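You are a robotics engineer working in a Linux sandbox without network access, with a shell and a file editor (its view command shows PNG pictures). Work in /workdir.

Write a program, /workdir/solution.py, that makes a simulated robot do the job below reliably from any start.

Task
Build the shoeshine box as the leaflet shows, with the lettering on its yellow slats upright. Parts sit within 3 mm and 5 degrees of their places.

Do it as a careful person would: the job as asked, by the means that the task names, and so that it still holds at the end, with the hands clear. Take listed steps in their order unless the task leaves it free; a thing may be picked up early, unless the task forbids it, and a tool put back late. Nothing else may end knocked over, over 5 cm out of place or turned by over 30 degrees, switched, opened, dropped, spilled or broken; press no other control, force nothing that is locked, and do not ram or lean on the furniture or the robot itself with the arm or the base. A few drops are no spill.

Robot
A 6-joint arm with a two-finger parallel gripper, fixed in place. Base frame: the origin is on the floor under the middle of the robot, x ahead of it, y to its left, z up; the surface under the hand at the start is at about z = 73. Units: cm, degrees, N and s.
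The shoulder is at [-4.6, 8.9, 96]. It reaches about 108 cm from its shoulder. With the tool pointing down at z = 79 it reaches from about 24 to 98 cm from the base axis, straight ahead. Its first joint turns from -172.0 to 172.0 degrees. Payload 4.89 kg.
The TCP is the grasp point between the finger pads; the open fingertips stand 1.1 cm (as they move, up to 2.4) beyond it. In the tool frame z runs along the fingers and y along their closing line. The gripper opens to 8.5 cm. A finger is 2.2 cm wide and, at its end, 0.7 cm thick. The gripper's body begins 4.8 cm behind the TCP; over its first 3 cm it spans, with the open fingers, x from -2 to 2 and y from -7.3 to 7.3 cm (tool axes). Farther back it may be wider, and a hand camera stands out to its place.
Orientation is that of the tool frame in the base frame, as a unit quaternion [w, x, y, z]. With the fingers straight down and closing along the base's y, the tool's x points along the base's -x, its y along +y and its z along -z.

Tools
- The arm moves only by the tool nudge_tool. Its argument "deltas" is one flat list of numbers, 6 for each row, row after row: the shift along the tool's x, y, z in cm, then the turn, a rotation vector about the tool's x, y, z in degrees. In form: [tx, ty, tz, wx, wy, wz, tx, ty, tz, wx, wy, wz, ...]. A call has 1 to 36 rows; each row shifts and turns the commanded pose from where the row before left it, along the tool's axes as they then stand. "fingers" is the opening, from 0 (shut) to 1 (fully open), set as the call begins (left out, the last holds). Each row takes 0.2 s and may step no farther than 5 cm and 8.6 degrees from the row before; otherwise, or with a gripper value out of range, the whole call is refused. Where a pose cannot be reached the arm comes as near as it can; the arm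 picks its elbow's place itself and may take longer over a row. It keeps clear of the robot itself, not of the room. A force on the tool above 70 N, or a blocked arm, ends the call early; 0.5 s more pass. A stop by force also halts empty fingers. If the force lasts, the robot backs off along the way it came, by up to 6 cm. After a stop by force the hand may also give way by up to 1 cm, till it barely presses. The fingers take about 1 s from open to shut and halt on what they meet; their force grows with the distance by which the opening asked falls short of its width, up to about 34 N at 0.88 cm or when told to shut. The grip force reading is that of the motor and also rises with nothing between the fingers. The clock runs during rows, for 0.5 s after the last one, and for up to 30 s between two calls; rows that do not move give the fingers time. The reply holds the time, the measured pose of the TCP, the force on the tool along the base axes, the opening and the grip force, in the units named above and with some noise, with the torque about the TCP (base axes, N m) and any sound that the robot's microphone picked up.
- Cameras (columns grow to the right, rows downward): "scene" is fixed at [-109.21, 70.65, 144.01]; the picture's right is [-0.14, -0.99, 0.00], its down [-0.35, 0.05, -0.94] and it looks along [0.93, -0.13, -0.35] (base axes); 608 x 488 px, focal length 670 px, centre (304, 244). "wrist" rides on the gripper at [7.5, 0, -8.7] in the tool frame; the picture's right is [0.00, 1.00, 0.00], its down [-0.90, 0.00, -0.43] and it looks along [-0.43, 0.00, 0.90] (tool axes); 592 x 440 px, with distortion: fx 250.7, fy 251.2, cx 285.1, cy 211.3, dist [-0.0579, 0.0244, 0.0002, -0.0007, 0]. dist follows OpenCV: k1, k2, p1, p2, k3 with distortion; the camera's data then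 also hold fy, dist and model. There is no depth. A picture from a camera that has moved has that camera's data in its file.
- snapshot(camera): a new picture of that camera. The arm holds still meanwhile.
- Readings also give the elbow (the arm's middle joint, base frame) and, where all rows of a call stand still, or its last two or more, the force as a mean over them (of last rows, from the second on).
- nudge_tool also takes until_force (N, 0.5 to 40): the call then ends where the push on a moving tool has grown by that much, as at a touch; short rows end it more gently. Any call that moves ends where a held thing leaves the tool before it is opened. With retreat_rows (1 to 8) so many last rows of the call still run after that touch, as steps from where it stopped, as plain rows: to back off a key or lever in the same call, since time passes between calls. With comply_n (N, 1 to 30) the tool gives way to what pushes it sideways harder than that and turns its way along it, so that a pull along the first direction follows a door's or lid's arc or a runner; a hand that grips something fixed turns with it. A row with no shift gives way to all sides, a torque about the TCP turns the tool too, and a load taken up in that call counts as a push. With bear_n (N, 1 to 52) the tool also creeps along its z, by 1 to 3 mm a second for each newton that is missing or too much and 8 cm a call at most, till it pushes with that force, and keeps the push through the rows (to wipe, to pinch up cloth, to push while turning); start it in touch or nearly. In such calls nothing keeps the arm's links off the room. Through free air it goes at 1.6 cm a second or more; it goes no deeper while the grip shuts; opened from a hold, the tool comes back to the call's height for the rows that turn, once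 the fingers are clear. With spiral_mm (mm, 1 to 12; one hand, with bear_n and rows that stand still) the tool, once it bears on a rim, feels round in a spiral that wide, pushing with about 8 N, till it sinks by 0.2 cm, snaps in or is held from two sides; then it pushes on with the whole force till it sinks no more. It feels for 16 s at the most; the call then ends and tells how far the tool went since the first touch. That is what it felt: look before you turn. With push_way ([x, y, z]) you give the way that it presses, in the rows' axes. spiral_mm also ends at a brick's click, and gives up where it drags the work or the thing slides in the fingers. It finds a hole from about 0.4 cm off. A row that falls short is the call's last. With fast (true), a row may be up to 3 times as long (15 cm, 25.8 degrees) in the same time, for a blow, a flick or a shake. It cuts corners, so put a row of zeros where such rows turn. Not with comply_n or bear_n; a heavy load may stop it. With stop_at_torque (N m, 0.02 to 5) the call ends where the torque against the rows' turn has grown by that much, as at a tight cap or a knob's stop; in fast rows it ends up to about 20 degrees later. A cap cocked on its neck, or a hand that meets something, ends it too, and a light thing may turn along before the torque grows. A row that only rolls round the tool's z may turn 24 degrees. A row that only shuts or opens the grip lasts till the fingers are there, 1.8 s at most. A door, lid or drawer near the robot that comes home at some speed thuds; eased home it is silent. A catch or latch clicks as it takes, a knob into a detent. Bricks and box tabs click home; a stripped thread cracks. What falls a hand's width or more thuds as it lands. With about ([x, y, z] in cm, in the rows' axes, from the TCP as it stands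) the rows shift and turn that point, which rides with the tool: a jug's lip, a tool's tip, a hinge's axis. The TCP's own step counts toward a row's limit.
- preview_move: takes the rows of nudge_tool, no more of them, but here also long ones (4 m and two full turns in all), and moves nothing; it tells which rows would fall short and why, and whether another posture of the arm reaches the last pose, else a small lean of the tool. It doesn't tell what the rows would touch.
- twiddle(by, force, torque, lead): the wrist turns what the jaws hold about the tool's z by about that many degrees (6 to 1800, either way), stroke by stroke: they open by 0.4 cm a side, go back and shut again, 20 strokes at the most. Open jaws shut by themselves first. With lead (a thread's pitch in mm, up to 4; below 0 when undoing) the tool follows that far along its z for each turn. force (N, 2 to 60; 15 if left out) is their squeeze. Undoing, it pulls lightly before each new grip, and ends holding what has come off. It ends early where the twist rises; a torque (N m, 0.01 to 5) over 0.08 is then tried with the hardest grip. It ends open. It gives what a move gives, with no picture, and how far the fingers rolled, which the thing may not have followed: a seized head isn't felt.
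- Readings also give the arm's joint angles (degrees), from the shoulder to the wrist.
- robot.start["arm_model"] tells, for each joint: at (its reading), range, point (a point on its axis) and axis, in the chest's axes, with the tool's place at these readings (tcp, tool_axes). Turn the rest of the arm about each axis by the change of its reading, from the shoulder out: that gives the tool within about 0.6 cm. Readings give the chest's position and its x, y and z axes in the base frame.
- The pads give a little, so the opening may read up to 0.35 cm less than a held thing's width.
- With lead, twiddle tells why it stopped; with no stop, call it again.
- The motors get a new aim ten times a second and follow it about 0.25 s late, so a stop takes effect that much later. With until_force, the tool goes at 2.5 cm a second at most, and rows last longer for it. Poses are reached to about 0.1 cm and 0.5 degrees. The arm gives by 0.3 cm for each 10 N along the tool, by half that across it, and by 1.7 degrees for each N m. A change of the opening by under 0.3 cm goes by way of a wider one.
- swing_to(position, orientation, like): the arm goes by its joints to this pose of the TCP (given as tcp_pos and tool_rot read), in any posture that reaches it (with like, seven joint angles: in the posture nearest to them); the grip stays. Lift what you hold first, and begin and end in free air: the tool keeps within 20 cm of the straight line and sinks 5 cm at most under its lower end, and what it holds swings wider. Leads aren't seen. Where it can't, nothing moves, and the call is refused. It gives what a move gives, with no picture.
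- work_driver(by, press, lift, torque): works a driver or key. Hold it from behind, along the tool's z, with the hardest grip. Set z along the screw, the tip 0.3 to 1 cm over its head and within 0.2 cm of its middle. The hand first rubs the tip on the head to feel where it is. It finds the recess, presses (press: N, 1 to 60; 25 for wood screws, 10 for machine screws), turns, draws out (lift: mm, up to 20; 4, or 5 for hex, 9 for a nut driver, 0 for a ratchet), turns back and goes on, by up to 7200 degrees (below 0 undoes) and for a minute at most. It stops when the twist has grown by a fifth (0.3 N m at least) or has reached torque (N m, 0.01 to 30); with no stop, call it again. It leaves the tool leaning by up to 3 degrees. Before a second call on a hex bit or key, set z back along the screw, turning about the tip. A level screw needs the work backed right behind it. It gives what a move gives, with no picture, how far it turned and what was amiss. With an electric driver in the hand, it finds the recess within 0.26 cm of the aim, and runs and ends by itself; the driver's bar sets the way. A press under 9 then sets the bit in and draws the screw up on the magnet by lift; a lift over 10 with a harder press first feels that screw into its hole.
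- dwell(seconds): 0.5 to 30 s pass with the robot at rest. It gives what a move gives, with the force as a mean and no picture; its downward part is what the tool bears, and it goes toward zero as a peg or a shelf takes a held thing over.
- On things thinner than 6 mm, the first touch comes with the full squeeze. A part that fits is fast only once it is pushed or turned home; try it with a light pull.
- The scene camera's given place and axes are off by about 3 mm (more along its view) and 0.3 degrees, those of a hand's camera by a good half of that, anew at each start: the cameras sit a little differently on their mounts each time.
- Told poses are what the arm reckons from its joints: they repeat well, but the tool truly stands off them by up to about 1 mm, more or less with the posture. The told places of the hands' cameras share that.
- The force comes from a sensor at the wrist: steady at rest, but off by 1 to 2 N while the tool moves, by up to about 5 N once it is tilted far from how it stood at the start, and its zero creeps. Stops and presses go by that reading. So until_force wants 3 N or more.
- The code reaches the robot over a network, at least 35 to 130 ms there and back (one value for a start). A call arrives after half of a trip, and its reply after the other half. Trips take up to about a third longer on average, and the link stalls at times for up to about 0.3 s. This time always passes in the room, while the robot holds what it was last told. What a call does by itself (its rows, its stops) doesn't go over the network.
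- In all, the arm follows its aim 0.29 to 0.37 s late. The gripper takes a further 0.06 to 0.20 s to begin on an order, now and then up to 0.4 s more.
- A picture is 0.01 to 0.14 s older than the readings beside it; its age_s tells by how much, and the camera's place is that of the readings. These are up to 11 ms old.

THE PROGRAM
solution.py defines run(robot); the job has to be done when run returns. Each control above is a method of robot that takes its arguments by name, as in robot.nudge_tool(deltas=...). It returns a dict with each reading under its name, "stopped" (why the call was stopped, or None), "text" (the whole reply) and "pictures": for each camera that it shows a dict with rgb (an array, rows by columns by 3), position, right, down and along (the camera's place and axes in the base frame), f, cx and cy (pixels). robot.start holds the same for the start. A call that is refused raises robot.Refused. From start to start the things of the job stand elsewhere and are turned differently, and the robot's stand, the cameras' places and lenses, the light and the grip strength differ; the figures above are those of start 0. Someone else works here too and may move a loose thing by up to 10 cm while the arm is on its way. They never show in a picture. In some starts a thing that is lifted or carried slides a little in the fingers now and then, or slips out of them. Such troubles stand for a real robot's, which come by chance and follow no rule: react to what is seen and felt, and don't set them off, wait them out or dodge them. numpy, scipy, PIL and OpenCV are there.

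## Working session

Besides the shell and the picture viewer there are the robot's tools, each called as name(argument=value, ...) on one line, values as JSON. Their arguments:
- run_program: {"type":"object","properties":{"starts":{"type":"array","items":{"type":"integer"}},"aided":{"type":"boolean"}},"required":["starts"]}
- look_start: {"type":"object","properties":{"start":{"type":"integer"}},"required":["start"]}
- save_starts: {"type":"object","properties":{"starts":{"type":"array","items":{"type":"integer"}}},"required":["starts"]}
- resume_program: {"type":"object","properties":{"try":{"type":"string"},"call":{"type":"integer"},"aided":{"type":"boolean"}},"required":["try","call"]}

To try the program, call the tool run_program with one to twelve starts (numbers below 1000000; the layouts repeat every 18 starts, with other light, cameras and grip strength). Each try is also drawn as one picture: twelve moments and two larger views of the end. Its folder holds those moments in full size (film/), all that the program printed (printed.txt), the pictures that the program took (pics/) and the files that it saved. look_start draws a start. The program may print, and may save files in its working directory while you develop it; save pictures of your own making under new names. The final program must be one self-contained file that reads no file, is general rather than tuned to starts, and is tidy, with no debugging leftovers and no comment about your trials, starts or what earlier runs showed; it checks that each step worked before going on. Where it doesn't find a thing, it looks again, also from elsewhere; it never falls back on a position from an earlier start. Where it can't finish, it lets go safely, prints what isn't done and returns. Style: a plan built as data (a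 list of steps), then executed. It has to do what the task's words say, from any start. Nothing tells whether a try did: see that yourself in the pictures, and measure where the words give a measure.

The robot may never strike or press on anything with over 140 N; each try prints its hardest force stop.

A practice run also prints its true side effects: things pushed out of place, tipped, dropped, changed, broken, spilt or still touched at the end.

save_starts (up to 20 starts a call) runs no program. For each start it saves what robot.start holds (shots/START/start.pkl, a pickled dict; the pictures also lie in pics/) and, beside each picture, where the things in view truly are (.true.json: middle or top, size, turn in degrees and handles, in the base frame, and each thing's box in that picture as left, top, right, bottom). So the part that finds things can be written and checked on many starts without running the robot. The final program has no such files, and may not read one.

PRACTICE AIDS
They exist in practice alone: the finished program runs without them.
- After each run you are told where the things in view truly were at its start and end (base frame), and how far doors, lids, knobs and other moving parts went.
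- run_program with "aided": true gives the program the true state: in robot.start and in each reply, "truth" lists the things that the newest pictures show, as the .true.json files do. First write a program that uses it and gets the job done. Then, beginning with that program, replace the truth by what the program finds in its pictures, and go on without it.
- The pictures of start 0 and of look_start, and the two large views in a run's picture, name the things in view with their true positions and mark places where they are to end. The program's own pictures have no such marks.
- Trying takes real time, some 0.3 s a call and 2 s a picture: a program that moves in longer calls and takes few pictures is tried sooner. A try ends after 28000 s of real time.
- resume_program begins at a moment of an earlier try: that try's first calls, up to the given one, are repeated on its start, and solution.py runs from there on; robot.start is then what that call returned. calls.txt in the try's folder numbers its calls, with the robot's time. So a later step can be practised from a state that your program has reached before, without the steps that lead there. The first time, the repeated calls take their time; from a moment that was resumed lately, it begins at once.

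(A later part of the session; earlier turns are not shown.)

```bash
cd /workdir && cat src/e_arm.py src/f_room.py
```

```text
# ---------------------------------------------------------------- the arm

class Arm:
    """Moves the tool by rows and keeps the newest readings."""

    def __init__(self, robot):
        self.robot = robot
        model = robot.start["arm_model"]
        self.used = [i for i, axis in enumerate(model["axis"]) if np.any(axis)]
        chest = pose(robot.start["chest position"], np.transpose(robot.start["chest axes"]))
        self.axes = unit(np.array(model["axis"])[self.used] @ chest[:3, :3].T)
        self.pivots = apply(chest, np.array(model["point"])[self.used])
        self.zero = np.radians(model["at"])[self.used]
        self.limits = np.radians(model["range"])[self.used]
        tool = Rotation.from_matrix(np.transpose(model["tool_axes"])).as_matrix()
        self.home = chest @ pose(model["tcp"], tool)
        self.base = self.pivots[0, :2]
        wrist = self.pivots[4] + self.axes[4] * ((self.pivots[5] - self.pivots[4]) @ self.axes[4])
        self.wrist, self.side = apply(inv(self.home), wrist), (wrist - self.pivots[0]) @ self.axes[1]
        self.balls = self.link_balls(wrist)
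        self.read(robot.start)
        self.aim, self.stop = self.tool.copy(), ""

    def read(self, reply):
        w, x, y, z = reply["tool_rot"]
        self.reply = reply
        self.tool = pose(reply["tcp_pos"], Rotation.from_quat([x, y, z, w]).as_matrix())
        self.joints = np.radians(reply["joint angles"])[self.used]
        self.width = reply["gripper_width"]
        self.force = np.array(reply.get("mean force", reply["force"]), float)
        self.torque = np.array(reply["ft_torque"], float)

    def link_balls(self, third):
        """Balls that fill the arm's links, as (link, middle, radius)."""
        _, shoulder, elbow, first, second, flange = self.pivots
        side = self.axes[1] * ((shoulder - elbow) @ self.axes[1])
        rods = [(1, shoulder, elbow + side, 6.0), (2, elbow, first, 4.6), (2, first - 3 * unit(second - first), second, 4.4),
                (4, second - 3 * unit(third - second), third, 4.4), (4, third - 3 * unit(flange - third), flange, 4.2)]
        return [(link, np.linspace(a, b, int(np.linalg.norm(b - a) / 4) + 2), radius) for link, a, b, radius in rods]

    def chain(self, joints):
        """The pose that each link has moved by, from the shoulder out."""
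        links, T = [], np.eye(4)
        for axis, pivot, angle in zip(self.axes, self.pivots, joints - self.zero):
            R = matrix(axis * angle)
            T = T @ pose(pivot - R @ pivot, R)
            links.append(T)
        return links

    def solve(self, T):
        """The joint angles that put the tool at a pose in the arm's usual posture, or None."""
        swing, roll = self.swing(T) - self.swing(self.home), self.polar(T)[6] - self.polar(self.home)[6]
        joints = self.zero + np.radians([swing, 0, 0, 0, 0, swing - roll])
        for _ in range(14):
            links = np.array(self.chain(joints))
            reached = links[-1] @ self.home
            miss = np.r_[T[:3, 3] - reached[:3, 3], 30 * cv2.Rodrigues(T[:3, :3] @ reached[:3, :3].T)[0].ravel()]
            if np.abs(miss).max() < 0.05:
                joints[5] = np.radians(wrap(np.degrees(joints[5])))
                low, high = np.degrees([joints - self.limits[:, 0], self.limits[:, 1] - joints])
                return joints if (low > [3, 3, 10, 3, 190, 3]).all() and (high > [3, 3, 7, 3, 12, 3]).all() else None
            axes = np.einsum("nij,nj->ni", links[:, :3, :3], self.axes)
            pivots = np.einsum("nij,nj->ni", links[:, :3, :3], self.pivots) + links[:, :3, 3]
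            rates = np.c_[np.cross(axes, reached[:3, 3] - pivots), 30 * axes].T
            step = np.linalg.solve(rates.T @ rates + 0.5 * np.eye(6), rates.T @ miss)
            joints = joints + step / max(1.0, np.abs(step).max() / 0.5)
        return None

    def body(self, joints):
        """The middles and radii of the balls that fill the arm."""
        links = self.chain(joints)
        return (np.vstack([apply(links[link], middles) for link, middles, _ in self.balls]),
                np.concatenate([np.full(len(middles), radius) for _, middles, radius in self.balls]))

    def swing(self, T):
        """The first joint's angle for a tool pose."""
        offset = apply(T, self.wrist)[:2] - self.base
        return heading(offset) - np.degrees(np.arcsin(min(1.0, self.side / np.linalg.norm(offset))))

    def polar(self, T):
        """Bearing, radius, height, lean and roll of a tool pose; the roll stays off the wrist's stop."""
        offset = T[:2, 3] - self.base
        lean, yaw = lean_and_yaw(T @ DOWN)
        swing = self.swing(T)
        return np.r_[heading(offset), np.linalg.norm(offset), T[2, 3], lean, wrap(yaw - swing) + swing]

    def from_polar(self, state):
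        bearing, radius, height = np.radians(state[0]), state[1], state[2]
        xy = self.base + radius * np.array([np.cos(bearing), np.sin(bearing)])
        return hand_pose([*xy, height], state[6], state[3:6])

    def arc(self, A, B):
        """Poses from A to B that go round the robot's base."""
        a, b = self.polar(A), self.polar(B)
        length = np.hypot(np.radians(b[0] - a[0]) * max(a[1], b[1]), np.linalg.norm((b - a)[1:3]))
        angle = np.hypot(b[6] - a[6], np.degrees(np.linalg.norm((b - a)[3:6])))
        n = int(max(length / 3.5, angle / 7.0)) + 1
        return [self.from_polar(a + (b - a) * k / n) for k in range(1, n + 1)]

    @staticmethod
    def line(A, B, step=3.0):
        distance, angle = gap(A, B)
        n = int(max(distance / step, angle / (2.0 * step))) + 1
        way, spin = B[:3, 3] - A[:3, 3], rotvec(inv(A) @ B)
        return [pose(A[:3, 3] + way * k / n, A[:3, :3] @ matrix(spin * k / n)) for k in range(1, n + 1)]

    def follow(self, path, **options):
        """Runs through the poses; tells whether the last one was reached without a stop."""
        self.stop = ""
        for first in range(0, len(path), 36):
            poses = [self.aim] + path[first:first + 36]
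            steps = [inv(here) @ there for here, there in zip(poses, poses[1:])]
            rows = [float(value) for step in steps for value in (*step[:3, 3], *np.degrees(rotvec(step)))]
            try:
                self.read(self.robot.nudge_tool(deltas=rows, **options))
            except self.robot.Refused as refusal:
                raise Trouble(f"a move was refused: {refusal}") from refusal
            self.aim, self.stop = poses[-1], self.reply["stopped"] or ""
            distance, angle = gap(self.tool, self.aim)
            if "row's line" in self.stop:
                poses = [T for here, there in zip(poses, poses[1:]) for T in self.line(here, there, 0.04)]
                self.aim = min(poses, key=lambda T: np.dot(gap(T, self.tool), (1.0, 0.02)))
                return False
            if self.stop or distance > 3.0 or angle > 8.0:
                self.aim = self.tool.copy()
                return False
        return True

    def rest(self, rows=3, **options):
        return self.follow([self.aim] * rows, **options)

    def trim(self):
        """In free air, takes out what a stop has left between the pose asked for and the pose reached."""
        for _ in range(2):
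            goal, (distance, angle) = self.aim, gap(self.tool, self.aim)
            if distance < 0.17 and angle < 0.55:
                break
            self.aim = pose(self.tool[:3, 3], (self.tool if angle >= 0.55 else goal)[:3, :3])
            self.follow(self.line(self.aim, goal) + [goal])


# ---------------------------------------------------------------- grips

@dataclass
class Pinch:
    """A way to take a shape: the closing line, the way in, where the fingertips go, the width there,
    how far the pads then reach over the part, and the variations that are allowed."""
    closing: np.ndarray
    way: np.ndarray
    tips: tuple
    width: float
    bite: float
    offsets: tuple = (0,)
    pitches: tuple = (0, 12, -12, 24, -24)
    depths: tuple = (0,)
    rolls: tuple = (0,)
    gaps: tuple = (1.0, 0.6, 0.35)


@dataclass(eq=False)
class Grip:
    """The hand's pose in a part's frame, and the part's pose in the tool frame once the fingers are shut."""
    hand: np.ndarray
    hold: np.ndarray
    width: float
    opening: float
    bite: float
    cost: float


def either(*values):
    return tuple(sign * value for value in values for sign in (1, -1)[:1 + bool(value)])


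def tread_pinches(width, height, widest, between_pegs, offsets):
    tilting = dict(pitches=either(0, 12, 24, 36, 48), depths=(0, 0.25, 0.45), rolls=either(0, 8, 18, 30))
    return ([Pinch(Y, -Z, (widest, 0, 0.2), width, height - 0.2, offsets, **tilting),
             Pinch(Y, Z, (widest, 0, height + 0.1), width, height + 0.1, offsets, **tilting)]
            + [Pinch(Y, s * X, (widest + 0.4 * s, 0, height / 2), width, 3.0, pitches=either(0, 15, 30, 45))
               for s in both(1)]
            + [Pinch(Z, s * Y, (between_pegs, 0, height / 2 + 0.15), height + 0.3, 2.4, depths=(0, 0.7, 1.3),
                     rolls=either(0, 15, 30)) for s in both(1)])


SLAT_PINCHES = ([Pinch(Y, s * Z, (0, 0, 0.5 * s), 0.8, 2.25, (2, -2, 3.2, 1, 4.5, -4.5, 6.5, -6.5, 8.8, -8.8),
                       depths=(0, 0.55, 1.0, 1.5), rolls=either(0, 15)) for s in both(1)]
                + [Pinch(Z, s * Y, (0, 0.25 * s, 0), 3.5, 0.65, either(1.5, 4, 6.5, 8.3, 9.3, 10.1), either(0, 12),
                         (0, 0.15), either(0, 8, 18, 30), (0.6, 0.35)) for s in both(1)])
PINCHES = {
    PANEL: [Pinch(X, -Z, (0, 0, 11.3), 1.2, 3.5, pitches=either(0, 12, 24, 36), depths=(0, 0.8))],
    SLAT: SLAT_PINCHES,
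    NOTCHED: SLAT_PINCHES,
    DIVIDER: [Pinch(X, -Z, (0, 0, 5.8), 0.6, 2.4, either(0, 1.5, 2.5, 3.3), either(0, 12, 24, 36), (0, 0.7))],
    TOP: [Pinch(Y, -Z, (0, 0, -1.1), 5.6, 1.8, either(0, 2.2, 4.5, 7, 9.5), depths=(0, 0.6, 1.0),
                rolls=either(0, 8, 18, 30))]
    + [Pinch(Z, s * Y, (0, -0.3 * s, 0), 1.4, 2.5, either(0, 4.5, 9), depths=(0, 1.0), rolls=either(0, 15, 30))
       for s in both(1)],
    SOLE: tread_pinches(5.7, 1.0, -0.35, -0.65, (0,)),
    HEEL: tread_pinches(5.0, 1.6, 0.0, 0.9, either(0, 1))
    + [Pinch(X, s * Z, (0, 0, 0.9 + 0.7 * s), 7.4, 1.4, pitches=either(0, 12, 24, 36, 48), gaps=(0.55,))
       for s in both(1)],
}


@functools.cache
def all_grips(shape):
    """The grips that a shape's pinches allow. An offset is counted away from the hand camera."""
    grips = []
    for pinch in PINCHES[shape]:
        for side, (i, offset), pitch, (j, depth), roll, (k, room) in itertools.product(
                both(1), enumerate(pinch.offsets), pinch.pitches, enumerate(pinch.depths), pinch.rolls,
                enumerate(pinch.gaps)):
            axes = np.transpose([np.cross(side * pinch.closing, pinch.way), side * pinch.closing, pinch.way])
            tips = pose(pinch.tips, axes) @ shift(x=offset, z=-depth - 1.1 * abs(np.sin(np.radians(pitch))))
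            back, skew = turn(Y, pitch) @ shift(z=-fingertip(pinch.width)), abs(np.sin(np.radians(roll)))
            wide = pinch.width > 2.5
            stays_askew = wide and abs(roll) > 10
            hand = tips @ turn(X, roll) @ shift(z=stays_askew * pinch.width / 2 * skew) @ back
            cost = 0.3 * i + abs(pitch) / 10 + 0.8 * j + k + (2 * stays_askew + abs(roll) / 8 if wide else abs(roll) / 2)
            grips.append(Grip(hand, inv(hand if stays_askew else tips @ back), pinch.width,
                              min(8.5, pinch.width + 2 * room + 2 * pinch.bite * skew), pinch.bite - depth, cost))
    return grips


@functools.cache
def tip_corners(width, opening):
    """The corners of the fingertips, shut on a width and at an opening, in the tool frame."""
    return np.vstack([block(both(1.1), either(w / 2, w / 2 + 0.65), [fingertip(w)]) for w in (width, opening)])


def fingertips(tools, grips):
    """Those corners for many grips, each with the tool at a pose of its own."""
    corners = np.array([tip_corners(grip.width, grip.opening) for grip in grips])
    return corners @ tools[:, :3, :3].transpose(0, 2, 1) + tools[:, None, :3, 3]


# ---------------------------------------------------------------- the room

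def separation(a, b, limit):
    """The least distance between two things, up to a limit; below zero where they meet."""
    if np.linalg.norm(a.middle - b.middle) > a.shape.radius + b.shape.radius + limit:
        return limit
    between = inv(b.T) @ a.T
    least = b.shape.nearest(apply(between, a.shape.probes), limit)
    if least < limit:
        least = min(least, a.shape.nearest(apply(inv(between), b.shape.probes), limit))
    return least


def cells(points):
    """Columns and rows of points in a map of the table."""
    return np.clip(np.rint((points[..., :2] - LOW) / CELL), 0, (HIGH - LOW) / CELL).astype(np.int32)


def covered(outlines, border=0.0):
    """A map of the table that marks the convex outlines."""
    grid = np.zeros(cells(HIGH)[::-1] + 1, np.uint8)
    for points in outlines:
        cv2.fillConvexPoly(grid, cv2.convexHull(cells(points)), 1)
    return ndimage.distance_transform_edt(1 - grid) * CELL <= border if grid.any() else grid > 0


def look_up(grid, points):
    index = cells(points)
    return grid[index[..., 1], index[..., 0]]


class Room:
    """What is known of the table, and where the arm, the hand and its load can go on it."""

    def __init__(self, arm):
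        self.arm, self.leaflet, self.built = arm, Thing(LEAFLET), {}
        self.parts = [Thing(shape) for shape, (count, _) in STOCK.items() for _ in range(count)]
        self.table = self.racks = covered([])
        self.bumps, self.failed = [], []

    @property
    def things(self):
        return [thing for thing in self.parts + [self.leaflet] if not thing.lost]

    @property
    def floor(self):
        return next(part for part in self.parts if part.shape is FLOOR)

    @property
    def box(self):
        return [self.floor, *self.built.values()]

    @property
    def loose(self):
        box = self.box
        return [part for part in self.parts if part not in box and not part.lost]

    def imagined(self):
        """A copy in which things can be moved in thought."""
        room = copy.copy(self)
        room.parts = [copy.copy(part) for part in self.parts]
        room.built = {step: room.twin(self, part) for step, part in self.built.items()}
        return room

    def twin(self, other, part):
        """This room's counterpart of a part of another."""
        return self.parts[other.parts.index(part)]

    def install(self, step, part):
        part.T, part.lost, self.built[step] = self.floor.T @ step.seat, False, part

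    def map_table(self, rack_spots):
        """The table reaches at least as far as the things on it, and racks stand under most parts."""
        self.table = covered([np.vstack([thing.corners for thing in self.things])], 2.0)
        racked = [part.corners for part in self.loose if part.shape not in (SLAT, NOTCHED) and tilt(part.T) < 18
                  and part.T[2, 3] > TABLE + 0.9 * (part.shape is TOP)]
        self.racks = covered([spot[None] for spot in rack_spots] + racked, 0.5)

    def clearance(self, without):
        """A map of how far it is to the next thing, rack or edge of the table."""
        taken = covered([thing.corners for thing in self.things if thing not in without])
        return ndimage.distance_transform_edt(self.table & ~self.racks & ~taken) * CELL

    def hand_fits(self, tool, width, margin, without=()):
        hand = Thing(hand_shape(width), tool)
        return (hand.corners[:, 2].min() > TABLE + 0.07
                and all(separation(hand, thing, margin) >= margin for thing in self.things if thing not in without))

    def load_fits(self, shape, T, margin, without=()):
        load = Thing(shape, T)
        return all(separation(load, thing, margin) >= margin for thing in self.things if thing not in without)

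    def posture(self, tool, without=()):
        """Joint angles for a tool pose at which the arm's links are clear of everything, or None."""
        joints = self.arm.solve(tool)
        if joints is not None:
            middles, radii = self.arm.body(joints)
            if (middles[:, 2] - radii).min() > TABLE + 3 and all(
                    (thing.distance(middles) > radii + 1.0).all() for thing in self.things if thing not in without):
                return joints

    def passable(self, path, width, margin, held=None, hold=None, without=(), height=-1.0):
        """Whether the hand, with a held thing at a pose in the tool frame, can run along a path."""
        last, without = None, [held, *without]
        for tool in path:
            lowest = apply(tool @ hold, held.shape.corners)[:, 2].min() if held else tool[2, 3] - 2
            if lowest < TABLE + height or not self.hand_fits(tool, width, margin, without):
                return False
            if held and not self.load_fits(held.shape, tool @ hold, 1.4 * margin, without):
                return False
            joints = self.posture(tool, without)
            if joints is None or (last is not None and np.abs(joints - last).max() > 1.0):
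                return False
            last = joints
        return True

    def over(self, T, level):
        """The pose at a level above this one, drawn in toward the robot as far as its reach demands."""
        state = self.arm.polar(T)
        state[2] = max(level, state[2])
        for _ in range(20):
            if self.arm.solve(self.arm.from_polar(state)) is not None:
                break
            state[1] += 1.5 * np.sign(55 - state[1])
        return self.arm.from_polar(state)

    def route(self, A, B, widths, held=None, hold=None):
        """A clear path up from A and round the robot's base, and its last part down to B; each has its opening."""
        arm, (first, last) = self.arm, widths
        distance, angle = gap(A, B)
        if distance < 12 and angle < 30 and all(
                self.passable([A] + arm.line(A, B, 1.5), width, 0.8, held, hold, height=2.5) for width in widths):
            return [], arm.line(A, B)
        movers = [Thing(hand_shape(first), A)] + ([Thing(held.shape, A @ hold)] if held else [])
        beside = [thing for thing in self.things if any(separation(mover, thing, 0.3) < 0.3 for mover in movers)]
        top = max(A[2, 3], B[2, 3])
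        for inward, level in itertools.product((None, 55), top + np.arange(0, max(9, 121 - top), 3.0)):
            a, b = self.over(A, level), self.over(B, level)
            stops = [a, b]
            if inward:
                stops[1:1] = [arm.from_polar(np.r_[p[0], inward, p[2:]]) for p in map(arm.polar, stops)]
            across = [a] + [T for here, there in zip(stops, stops[1:]) for T in arm.arc(here, there)]
            up, down = arm.line(A, a), [b] + arm.line(b, B)
            if (self.passable(across, first, 2.2, held, hold, height=5.0)
                    and self.passable(up, first, 0.1, held, hold, beside) and self.passable(down, last, 0.1, held, hold)):
                return up + across, down
        raise Trouble("there is no clear way")
```

```bash
cd /workdir && cat src/g_plan.py src/h_hand.py
```

```text
# ---------------------------------------------------------------- the plan

@dataclass(eq=False)
class Step:
    """One part of the box: where it sits on the floor board, the parts that guide it there,
    and the poses by which it comes to that seat."""
    name: str
    shape: Shape
    seat: np.ndarray
    guides: tuple
    way: list


def dropped(depth):
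    return [shift(z=depth + 0.4)]


def threaded(depth):
    """A slat dips one end past a panel's edge and leans on that panel, so that the other end has room."""
    dip = turn(Y, 4)
    return [shift(-0.4, 0, depth + 1.4) @ dip, shift(-0.4, 0, depth) @ dip, shift(0.25, 0, depth) @ dip,
            shift(0.25, 0, depth - 0.75), shift(0, 0, depth - 0.9)]


DECK = shift(z=0.8)
PLAN = [
    Step("first end panel", PANEL, DECK @ shift(x=-SLOT_X), (FLOOR,), dropped(1.3)),
    Step("second end panel", PANEL, DECK @ shift(x=SLOT_X) @ turn(Z, 180), (FLOOR,), dropped(1.3)),
    Step("first yellow slat", SLAT, DECK @ shift(0, -GROOVE_Y, 1.75), (FLOOR, PANEL), threaded(9.5)),
    Step("second yellow slat", SLAT, DECK @ shift(0, GROOVE_Y, 1.75), (FLOOR, PANEL), threaded(9.5)),
    Step("first notched slat", NOTCHED, DECK @ shift(0, -GROOVE_Y, 5.25), (FLOOR, PANEL), threaded(6.0)),
    Step("second notched slat", NOTCHED, DECK @ shift(0, GROOVE_Y, 5.25), (FLOOR, PANEL), threaded(6.0)),
    Step("first divider", DIVIDER, DECK @ shift(x=-NOTCH_X), (NOTCHED,), dropped(7.0)),
    Step("second divider", DIVIDER, DECK @ shift(x=NOTCH_X), (NOTCHED,), dropped(7.0)),
    Step("third divider", DIVIDER, DECK, (NOTCHED,), dropped(7.0)),
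    Step("top board", TOP, DECK @ shift(z=14.2), (PANEL,), dropped(1.3)),
    Step("heel tread", HEEL, DECK @ shift(-6.7, 0, 14.9), (TOP,), dropped(1.1)),
    Step("sole tread", SOLE, DECK @ shift(6.6, 0, 14.9), (TOP,), dropped(1.1)),
]

# A flat slat is leaned on an edge of the floor board and pushed upright against it. An edge's y points outward.
LEDGES = [turn(Z, side) @ shift(along, out, 0.8) for along in either(0, 3, 6)
          for side, out in ((0, 8.2), (180, 8.2), (90, 13.5), (270, 13.5))]
LEANING = shift(z=0.08) @ turn(X, 65) @ shift(0, 0.4, -1.15)
LEANED = turn(X, 54) @ shift(0, 0.4, -1.15)
STOOD_UP = shift(0, 0.45, 0.15)
PUSH_OPENING = 7.0
PUSH = [hand_pose((0, out, height - 1.6 + fingertip(PUSH_OPENING)), -90)
        for out, height in ((5.0, 6.0), (5.0, 0.45), (2.0, 0.14))]

HOVER = 2.6
OFFSETS = [(0, 0), (0, 0), (0.17, 0), (-0.17, 0), (0, 0.17), (0, -0.17)]  # where a seat is felt for
PLAIN, FAIR, ANY = 7.0, 11.0, 100.0  # how awkward a grip may be


@dataclass
class Job:
    """Taking a thing by a grip and bringing it to a goal: its seat in a step, a ledge or a free spot."""
    thing: Thing
    grip: Grip
    goal: np.ndarray = None
    step: Step = None
    ledge: np.ndarray = None


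def in_seat(room, step, part):
    seat = room.floor.T @ step.seat
    return (part.shape is step.shape and np.linalg.norm(part.middle - apply(seat, part.shape.middle)) < 0.3
            and any(gap(part.T @ flip, seat)[1] < 4.5 for flip in part.shape.flips))


def rate_grips(room, thing):
    """How awkward each grip is for a thing where it lies; endless where the table forbids it."""
    grips = all_grips(thing.shape)
    tools = thing.T @ np.array([grip.hand for grip in grips])
    tips, slants = fingertips(tools, grips), np.degrees(np.arccos(np.clip(-tools[:, 2, 2], -1, 1)))
    costs = np.array([grip.cost + 1.5 * room.failed.count(grip) for grip in grips]) + slants / 20
    costs += 4 * np.sqrt((look_up(room.racks, tips) & (tips[..., 2] < TABLE + 0.8)).mean(1))
    for bump in room.bumps:
        costs += 4 * ((np.linalg.norm(tips[..., :2] - bump[:2], axis=2) < 1.5) & (tips[..., 2] < bump[2] + 0.2)).any(1)
    return np.where((slants < 52) & (tips[..., 2].min(1) > TABLE + 0.1), costs, np.inf)


def can_lift(room, thing):
    return all(room.load_fits(thing.shape, raised(thing.T, height), -0.3, [thing]) for height in (0.7, 1.4, 2.2, 3, 5))


def can_take(room, thing, grip):
    tool = thing.T @ grip.hand
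    return (all(room.hand_fits(tool @ shift(z=-back), grip.opening, 0.15) for back in (0, 1.5, 3, 5, 8))
            and all(room.hand_fits(raised(tool, up), grip.width, 0.1, [thing]) for up in (0, 3, 6))
            and all(room.posture(T) is not None for T in (tool, tool @ shift(z=-5), raised(tool, 3.5))))


def can_leave(room, thing, tool, width, margin=0.2):
    """Whether the hand can bring a thing down to a tool pose, open there and draw back."""
    return (slant(tool) < 52
            and all(room.hand_fits(T, width + 0.8, margin, [thing])
                    for T in (tool, tool @ shift(z=-3), tool @ shift(z=-6), raised(tool, 3)))
            and all(room.posture(T, [thing]) is not None for T in (tool, tool @ shift(z=-6), raised(tool, 4))))


def can_seat(room, step, thing, hold, width, short=0.1):
    """Whether the hand can bring a thing to its seat, or to so far short of it."""
    seat = room.floor.T @ step.seat
    return (can_leave(room, thing, raised(seat, short) @ inv(hold), width)
            and room.passable([raised(seat @ step.way[0], up) @ inv(hold) for up in (0, HOVER)], width, 0.05,
                              thing, hold, room.box))


def usable_grips(room, thing, limit, costs=None):
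    """The grips by which the hand can take a thing, the plainest first."""
    if can_lift(room, thing):
        costs = rate_grips(room, thing) if costs is None else costs
        for i in np.argsort(costs, kind="stable")[:np.count_nonzero(costs < limit)]:
            if can_take(room, thing, all_grips(thing.shape)[i]):
                yield all_grips(thing.shape)[i]


def in_the_way(room, step):
    """The loose things that lie in a step's seat or over it."""
    passage = [Thing(step.shape, raised(room.floor.T @ step.seat, up))
               for up in np.arange(0, step.way[0][2, 3] + HOVER, 0.7)]
    return [thing for thing in room.loose if any(separation(place, thing, -0.1) < -0.1 for place in passage)]


def insertion(room, step, limit):
    """A job that takes a part straight to its seat. Those nearest to the box go first, before it hems them in."""
    blocking = in_the_way(room, step)
    for thing in sorted(room.loose, key=lambda part: room.floor.distance(part.corners).min()):
        if thing.shape is step.shape and all(other is thing for other in blocking):
            upright = np.array([grip.hold[2, 2] < -0.6 for grip in all_grips(thing.shape)])
            for grip in usable_grips(room, thing, limit, np.where(upright, rate_grips(room, thing), np.inf)):
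                if any(can_seat(room, step, thing, grip.hold @ flip, grip.width) for flip in step.shape.flips):
                    return Job(thing, grip, step=step)


def standing_up(room, slat, limit):
    """A job that leans a flat slat on an edge of the floor board."""
    flat = np.array([grip.width > 2.5 for grip in all_grips(slat.shape)])
    grips = list(itertools.islice(usable_grips(room, slat, limit, np.where(flat, rate_grips(room, slat), np.inf)), 40))
    needed = np.vstack([block(np.linspace(-10.4, 10.4, 22), (1.2, 2.2, 3.2), [0]),
                        block(either(3.8), (4.0, 5.0, 6.1), [0])])
    free = room.clearance([slat, *room.box])
    ledges = [room.floor.T @ ledge for ledge in LEDGES]
    for ledge in sorted(ledges, key=lambda T: (look_up(free, apply(T, needed)) < 0.7).sum()) if grips else []:
        later = room.imagined()
        later.twin(room, slat).T = ledge @ STOOD_UP
        if (look_up(room.racks, apply(ledge, needed)).mean() < 0.04
                and room.load_fits(slat.shape, ledge @ LEANING, 0.3, [slat, *room.box])
                and room.passable([ledge @ T for T in PUSH], PUSH_OPENING, 0.3, without=[slat])
                and next(usable_grips(later, later.twin(room, slat), limit), None)):
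            for grip, flip in itertools.product(grips, slat.shape.flips):
                goal = ledge @ LEANING @ flip
                if can_leave(room, slat, goal @ inv(grip.hold), grip.width - 0.1, 0.1):
                    return Job(slat, grip, goal, ledge=ledge)


def topple(shape, up):
    """The way up, in its own frame, in which a shape comes to rest."""
    centre = np.average([solid.mean(0) for solid in shape.solids], 0, [hull.volume for hull in shape.hulls])
    nudges = 0.02 * unit(block(either(0, 1), either(0, 1), either(0, 1)))
    while True:
        trials = unit(up + nudges)
        heights = ((centre - shape.corners) @ trials.T).max(0)
        if heights.min() > heights[0] - 1e-4:
            return up
        up = trials[heights.argmin()]


@functools.cache
def ways_up(shape):
    """The ways up in which a shape may be set down, and for each the one that it ends in."""
    starts = [turn(axis, degrees)[:3, 2] for axis in (X, Y) for degrees in range(0, 360, 10)]
    ends = [topple(shape, up) for up in starts]
    return np.array(starts + ends), np.array(ends + ends)


def on_table(shape, up):
    """The pose of a shape that touches the table with a way up, with its middle over the origin."""
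    T = pose(rotation=Rotation.align_vectors([Z], [up])[0].as_matrix())
    return pose([*-apply(T, shape.middle)[:2], TABLE - apply(T, shape.corners)[:, 2].min()]) @ T


def free_spots(room, thing, attitude):
    """Places and turns on the table that leave room around a shape's footprint, the best first."""
    free = room.clearance([thing])
    centres = block(np.arange(LOW[0], HIGH[0], 1.5), np.arange(LOW[1], HIGH[1], 1.5), [0])
    centres = centres[(look_up(free, centres) > 1.5) & (np.abs(np.hypot(*(centres[:, :2] - room.arm.base).T) - 61) < 24)]
    outline, spots = apply(attitude, thing.shape.probes[::3]), []
    for yaw in range(0, 360, 15):
        least = look_up(free, centres[:, None] + apply(turn(Z, yaw), outline)).min(1)
        twist = gap(turn(Z, yaw) @ attitude, thing.T)[1]
        scores = np.minimum(least, 4.5) - 0.02 * np.linalg.norm(centres - thing.middle * (1, 1, 0), axis=1) - twist / 200
        spots += [(scores[i], pose(centres[i]) @ turn(Z, yaw)) for i in np.argsort(-scores)[:60:4] if least[i] > 1.0]
    return [T for _, T in sorted(spots, key=lambda spot: -spot[0])]


def rate_set_downs(thing, grips):
    """For each grip and each way up: how poor a way that is to set the thing down, and how far it would drop."""
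    starts, ends = ways_up(thing.shape)
    tools = np.array([inv(grip.hold) for grip in grips])
    slants = np.degrees(np.arccos(np.clip(-tools[:, :3, 2] @ starts.T, -1, 1)))
    drops = np.maximum(0, (thing.shape.corners @ starts.T).min(0) + 0.1 - (fingertips(tools, grips) @ starts.T).min(1))
    tilts = np.degrees(np.arccos(np.clip(np.abs(ends[:, 2]) if thing.shape is TOP else ends[:, 2], -1, 1)))
    costs = tilts / 4 + 3 * np.linalg.norm(starts - ends, axis=1) + slants / 20 + 5 * drops
    return np.where(slants < 50, costs, np.inf), drops, tilts


def parking(room, thing, grip):
    """A pose on the free table at which a grip can leave a thing, as near to upright as may be."""
    shape, (starts, ends) = thing.shape, ways_up(thing.shape)
    (costs,), (drops,), tilts = rate_set_downs(thing, [grip])
    best = costs.argmin()
    start = raised(on_table(shape, starts[best]), drops[best])
    end = pose(rotation=Rotation.align_vectors([Z], [start[:3, :3] @ ends[best]])[0].as_matrix()) @ start
    end = shape.upmost(raised(end, TABLE - apply(end, shape.corners)[:, 2].min()))
    finished = room.imagined()
    finished.parts += [Thing(step.shape, room.floor.T @ step.seat) for step in PLAN if step not in room.built]
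    later = finished.twin(room, thing)
    for spot in free_spots(room, thing, start)[:120]:
        later.T = spot @ end
        if (can_leave(room, thing, spot @ start @ inv(grip.hold), grip.width, 0.6)
                and next(usable_grips(finished, later, 3.0 + 2 * (tilts[best] > 10)), None)):
            return spot @ start


def setting_down(room, thing, limit):
    """A job that puts a thing on the free table. After two such moves, only one that rights it is of use."""
    costs, (ends, drops, tilts) = rate_grips(room, thing), rate_set_downs(thing, all_grips(thing.shape))
    idle = (thing.moves > 1) & (tilts > np.degrees(np.arccos(np.clip(thing.T[2, 2], -1, 1))) - 20)
    costs = np.where(costs < limit, costs + np.where(idle | (drops > 1.2), np.inf, ends).min(1), np.inf)
    for grip in itertools.islice(usable_grips(room, thing, np.inf, costs), 4):
        if (goal := parking(room, thing, grip)) is not None:
            return Job(thing, grip, goal)


def improvement(room, thing, limit):
    """A job that leaves a thing easier to take."""
    flat = thing.shape in (SLAT, NOTCHED) and tilt(thing.T) > 40
    return flat and standing_up(room, thing, limit) or setting_down(room, thing, limit)


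def remedy(room, future, step, limit):
    """A job that can be done now for a step that could not be done plainly as the room will be by then."""
    def without(where, part):
        emptier = where.imagined()
        emptier.twin(room, part).lost = True
        return emptier

    left = [room.twin(future, part) for part in future.loose]
    wanted = [room.twin(future, part) for part in in_the_way(future, step)] or [
        part for part in left if part.shape is step.shape]
    neighbours = [part for part in left if any(separation(part, other, 5.0) < 5.0
                                               for other in wanted + [room.floor] if other is not part)]
    for part in neighbours:
        if insertion(without(future, part), step, PLAIN) and (job := improvement(room, part, limit)):
            return job
    for part in wanted:
        if job := improvement(room, part, limit):
            return job
    for part, neighbour in itertools.product(wanted, room.loose):
        if part is not neighbour and separation(part, neighbour, 5.0) < 5.0:
            emptier = without(room, neighbour)
            if improvement(emptier, emptier.twin(room, part), limit) and (job := improvement(room, neighbour, limit)):
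                return job


def next_job(room, step):
    """What to do next for a step. Parts that later steps could not get at are seen to first."""
    future = room.imagined()
    for later in PLAN[PLAN.index(step):]:
        spare = [part for part in future.loose if part.shape is later.shape]
        if later not in room.built and spare:
            job = insertion(future, later, PLAIN)
            if job is None and (chore := remedy(room, future, later, FAIR)):
                return chore
            future.install(later, job.thing if job else spare[0])
    job = insertion(room, step, PLAIN) or insertion(room, step, ANY) or remedy(room, room, step, ANY)
    if job is None:
        raise Trouble("no part can be taken to its seat")
    return job


# ---------------------------------------------------------------- the hand

class Hand:
    """Moves the gripper through the room, and keeps track of what it holds and how."""

    def __init__(self, arm, room):
        self.arm, self.room = arm, room
        self.held = self.grip = None

    def move(self, path, **options):
        """Runs along a path; tells whether its end was reached."""
        arm, held = self.arm, self.held
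        arrived = arm.follow(path, **options)
        if held:
            if "left the tool" in arm.stop:
                arm.rest()
            held.T = arm.tool @ self.grip.hold
            if arm.width < 0.25:
                self.held, held.lost = None, True
                raise Trouble(f"the {held.shape.name} slipped out of the fingers")
            if abs(arm.width - self.grip.width) > 0.8:
                self.grip.width, self.grip.bite = arm.width, 0.0
                raise Trouble(f"the {held.shape.name} turned in the fingers")
        return arrived

    def go(self, T, step=3.0):
        return self.move(self.arm.line(self.arm.aim, T, step) + [T])

    def creep(self, T, step=0.5, force=6.0):
        """Moves in a line till the hand gets there or touches something."""
        return self.move(self.arm.line(self.arm.aim, T, step), until_force=force)

    def open(self, width):
        if abs(min(width, 8.5) - self.arm.width) > 0.2:
            self.move([self.arm.aim], fingers=min(1.0, width / 8.5))

    def travel(self, T, opening=8.5):
        """Goes to a pose by a clear way, and feels its way down to it."""
        arm = self.arm
        load = (self.held, self.grip.hold) if self.held else ()
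        across, down = self.room.route(arm.aim, T, (arm.width, arm.width if load else opening), *load)
        if not self.move(across):
            raise Trouble("the arm was stopped on its way")
        if not load:
            self.open(opening)
        if not self.move(down + [T], until_force=9.0):
            raise Trouble("the hand met something on its way")
        arm.trim()

    def align(self, T, point):
        """Brings a point that rides with the tool to where it is at the pose T, as seen from above."""
        arm = self.arm
        arrived = self.move(arm.line(arm.aim, T, 0.5) + [T], until_force=6.0)
        for _ in range(3):
            miss = apply(T, point) - apply(arm.tool, point)
            if arrived and np.linalg.norm(miss[:2]) > 0.05:
                self.move([pose(0.8 * miss) @ arm.aim] * 2)
        return arrived

    def press(self, goal):
        """Lowers the tool to a pose and pushes there; gives how far above it the tool stays."""
        arm = self.arm
        self.move([arm.aim] * 3)
        idle, push, free_below = arm.force[2], 0.0, np.inf
        for _ in range(14):
            above = arm.aim[2, 3] - goal[2, 3]
            if 0.4 < above < free_below and push < 3:
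                self.creep(raised(arm.aim, -above - 0.2), 0.2, 9.0)
                self.move([arm.aim] * 3)
                free_below = arm.aim[2, 3] - goal[2, 3] - 0.7
            else:
                deeper = raised(arm.aim, -0.25)
                self.move(arm.line(arm.aim, deeper, 0.1) + [deeper] * 3)
            push = arm.force[2] - idle
            if push > 10 or arm.tool[2, 3] < goal[2, 3] - 1.0:
                break
        return arm.tool[2, 3] - goal[2, 3]

    def close_on(self, thing, grip):
        """Shuts the fingers on a thing that lies between them."""
        arm = self.arm
        arm.follow([arm.aim], fingers=0.0)
        arm.rest()
        if not -0.85 < arm.width - grip.width < 0.5 or arm.width < 0.25:
            self.open(grip.opening)
            thing.lost = True
            raise Trouble(f"the fingers missed the {thing.shape.name}")
        miss = inv(arm.tool) @ thing.T @ grip.hand
        self.held = thing
        self.grip = replace(grip, hold=shift(x=miss[0, 3], z=miss[2, 3]) @ grip.hold, width=arm.width,
                            bite=grip.bite - miss[2, 3])

    def release(self, spread=0.9):
        """Opens the fingers and draws them back."""
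        self.held = None
        self.open(self.arm.width + spread)
        self.back_off()

    def back_off(self):
        arm = self.arm
        for T in (arm.aim @ shift(z=-6), arm.aim @ shift(z=-4), raised(arm.aim, 3)):
            if arm.solve(T) is not None:
                self.go(T, 1.5)
                break
```

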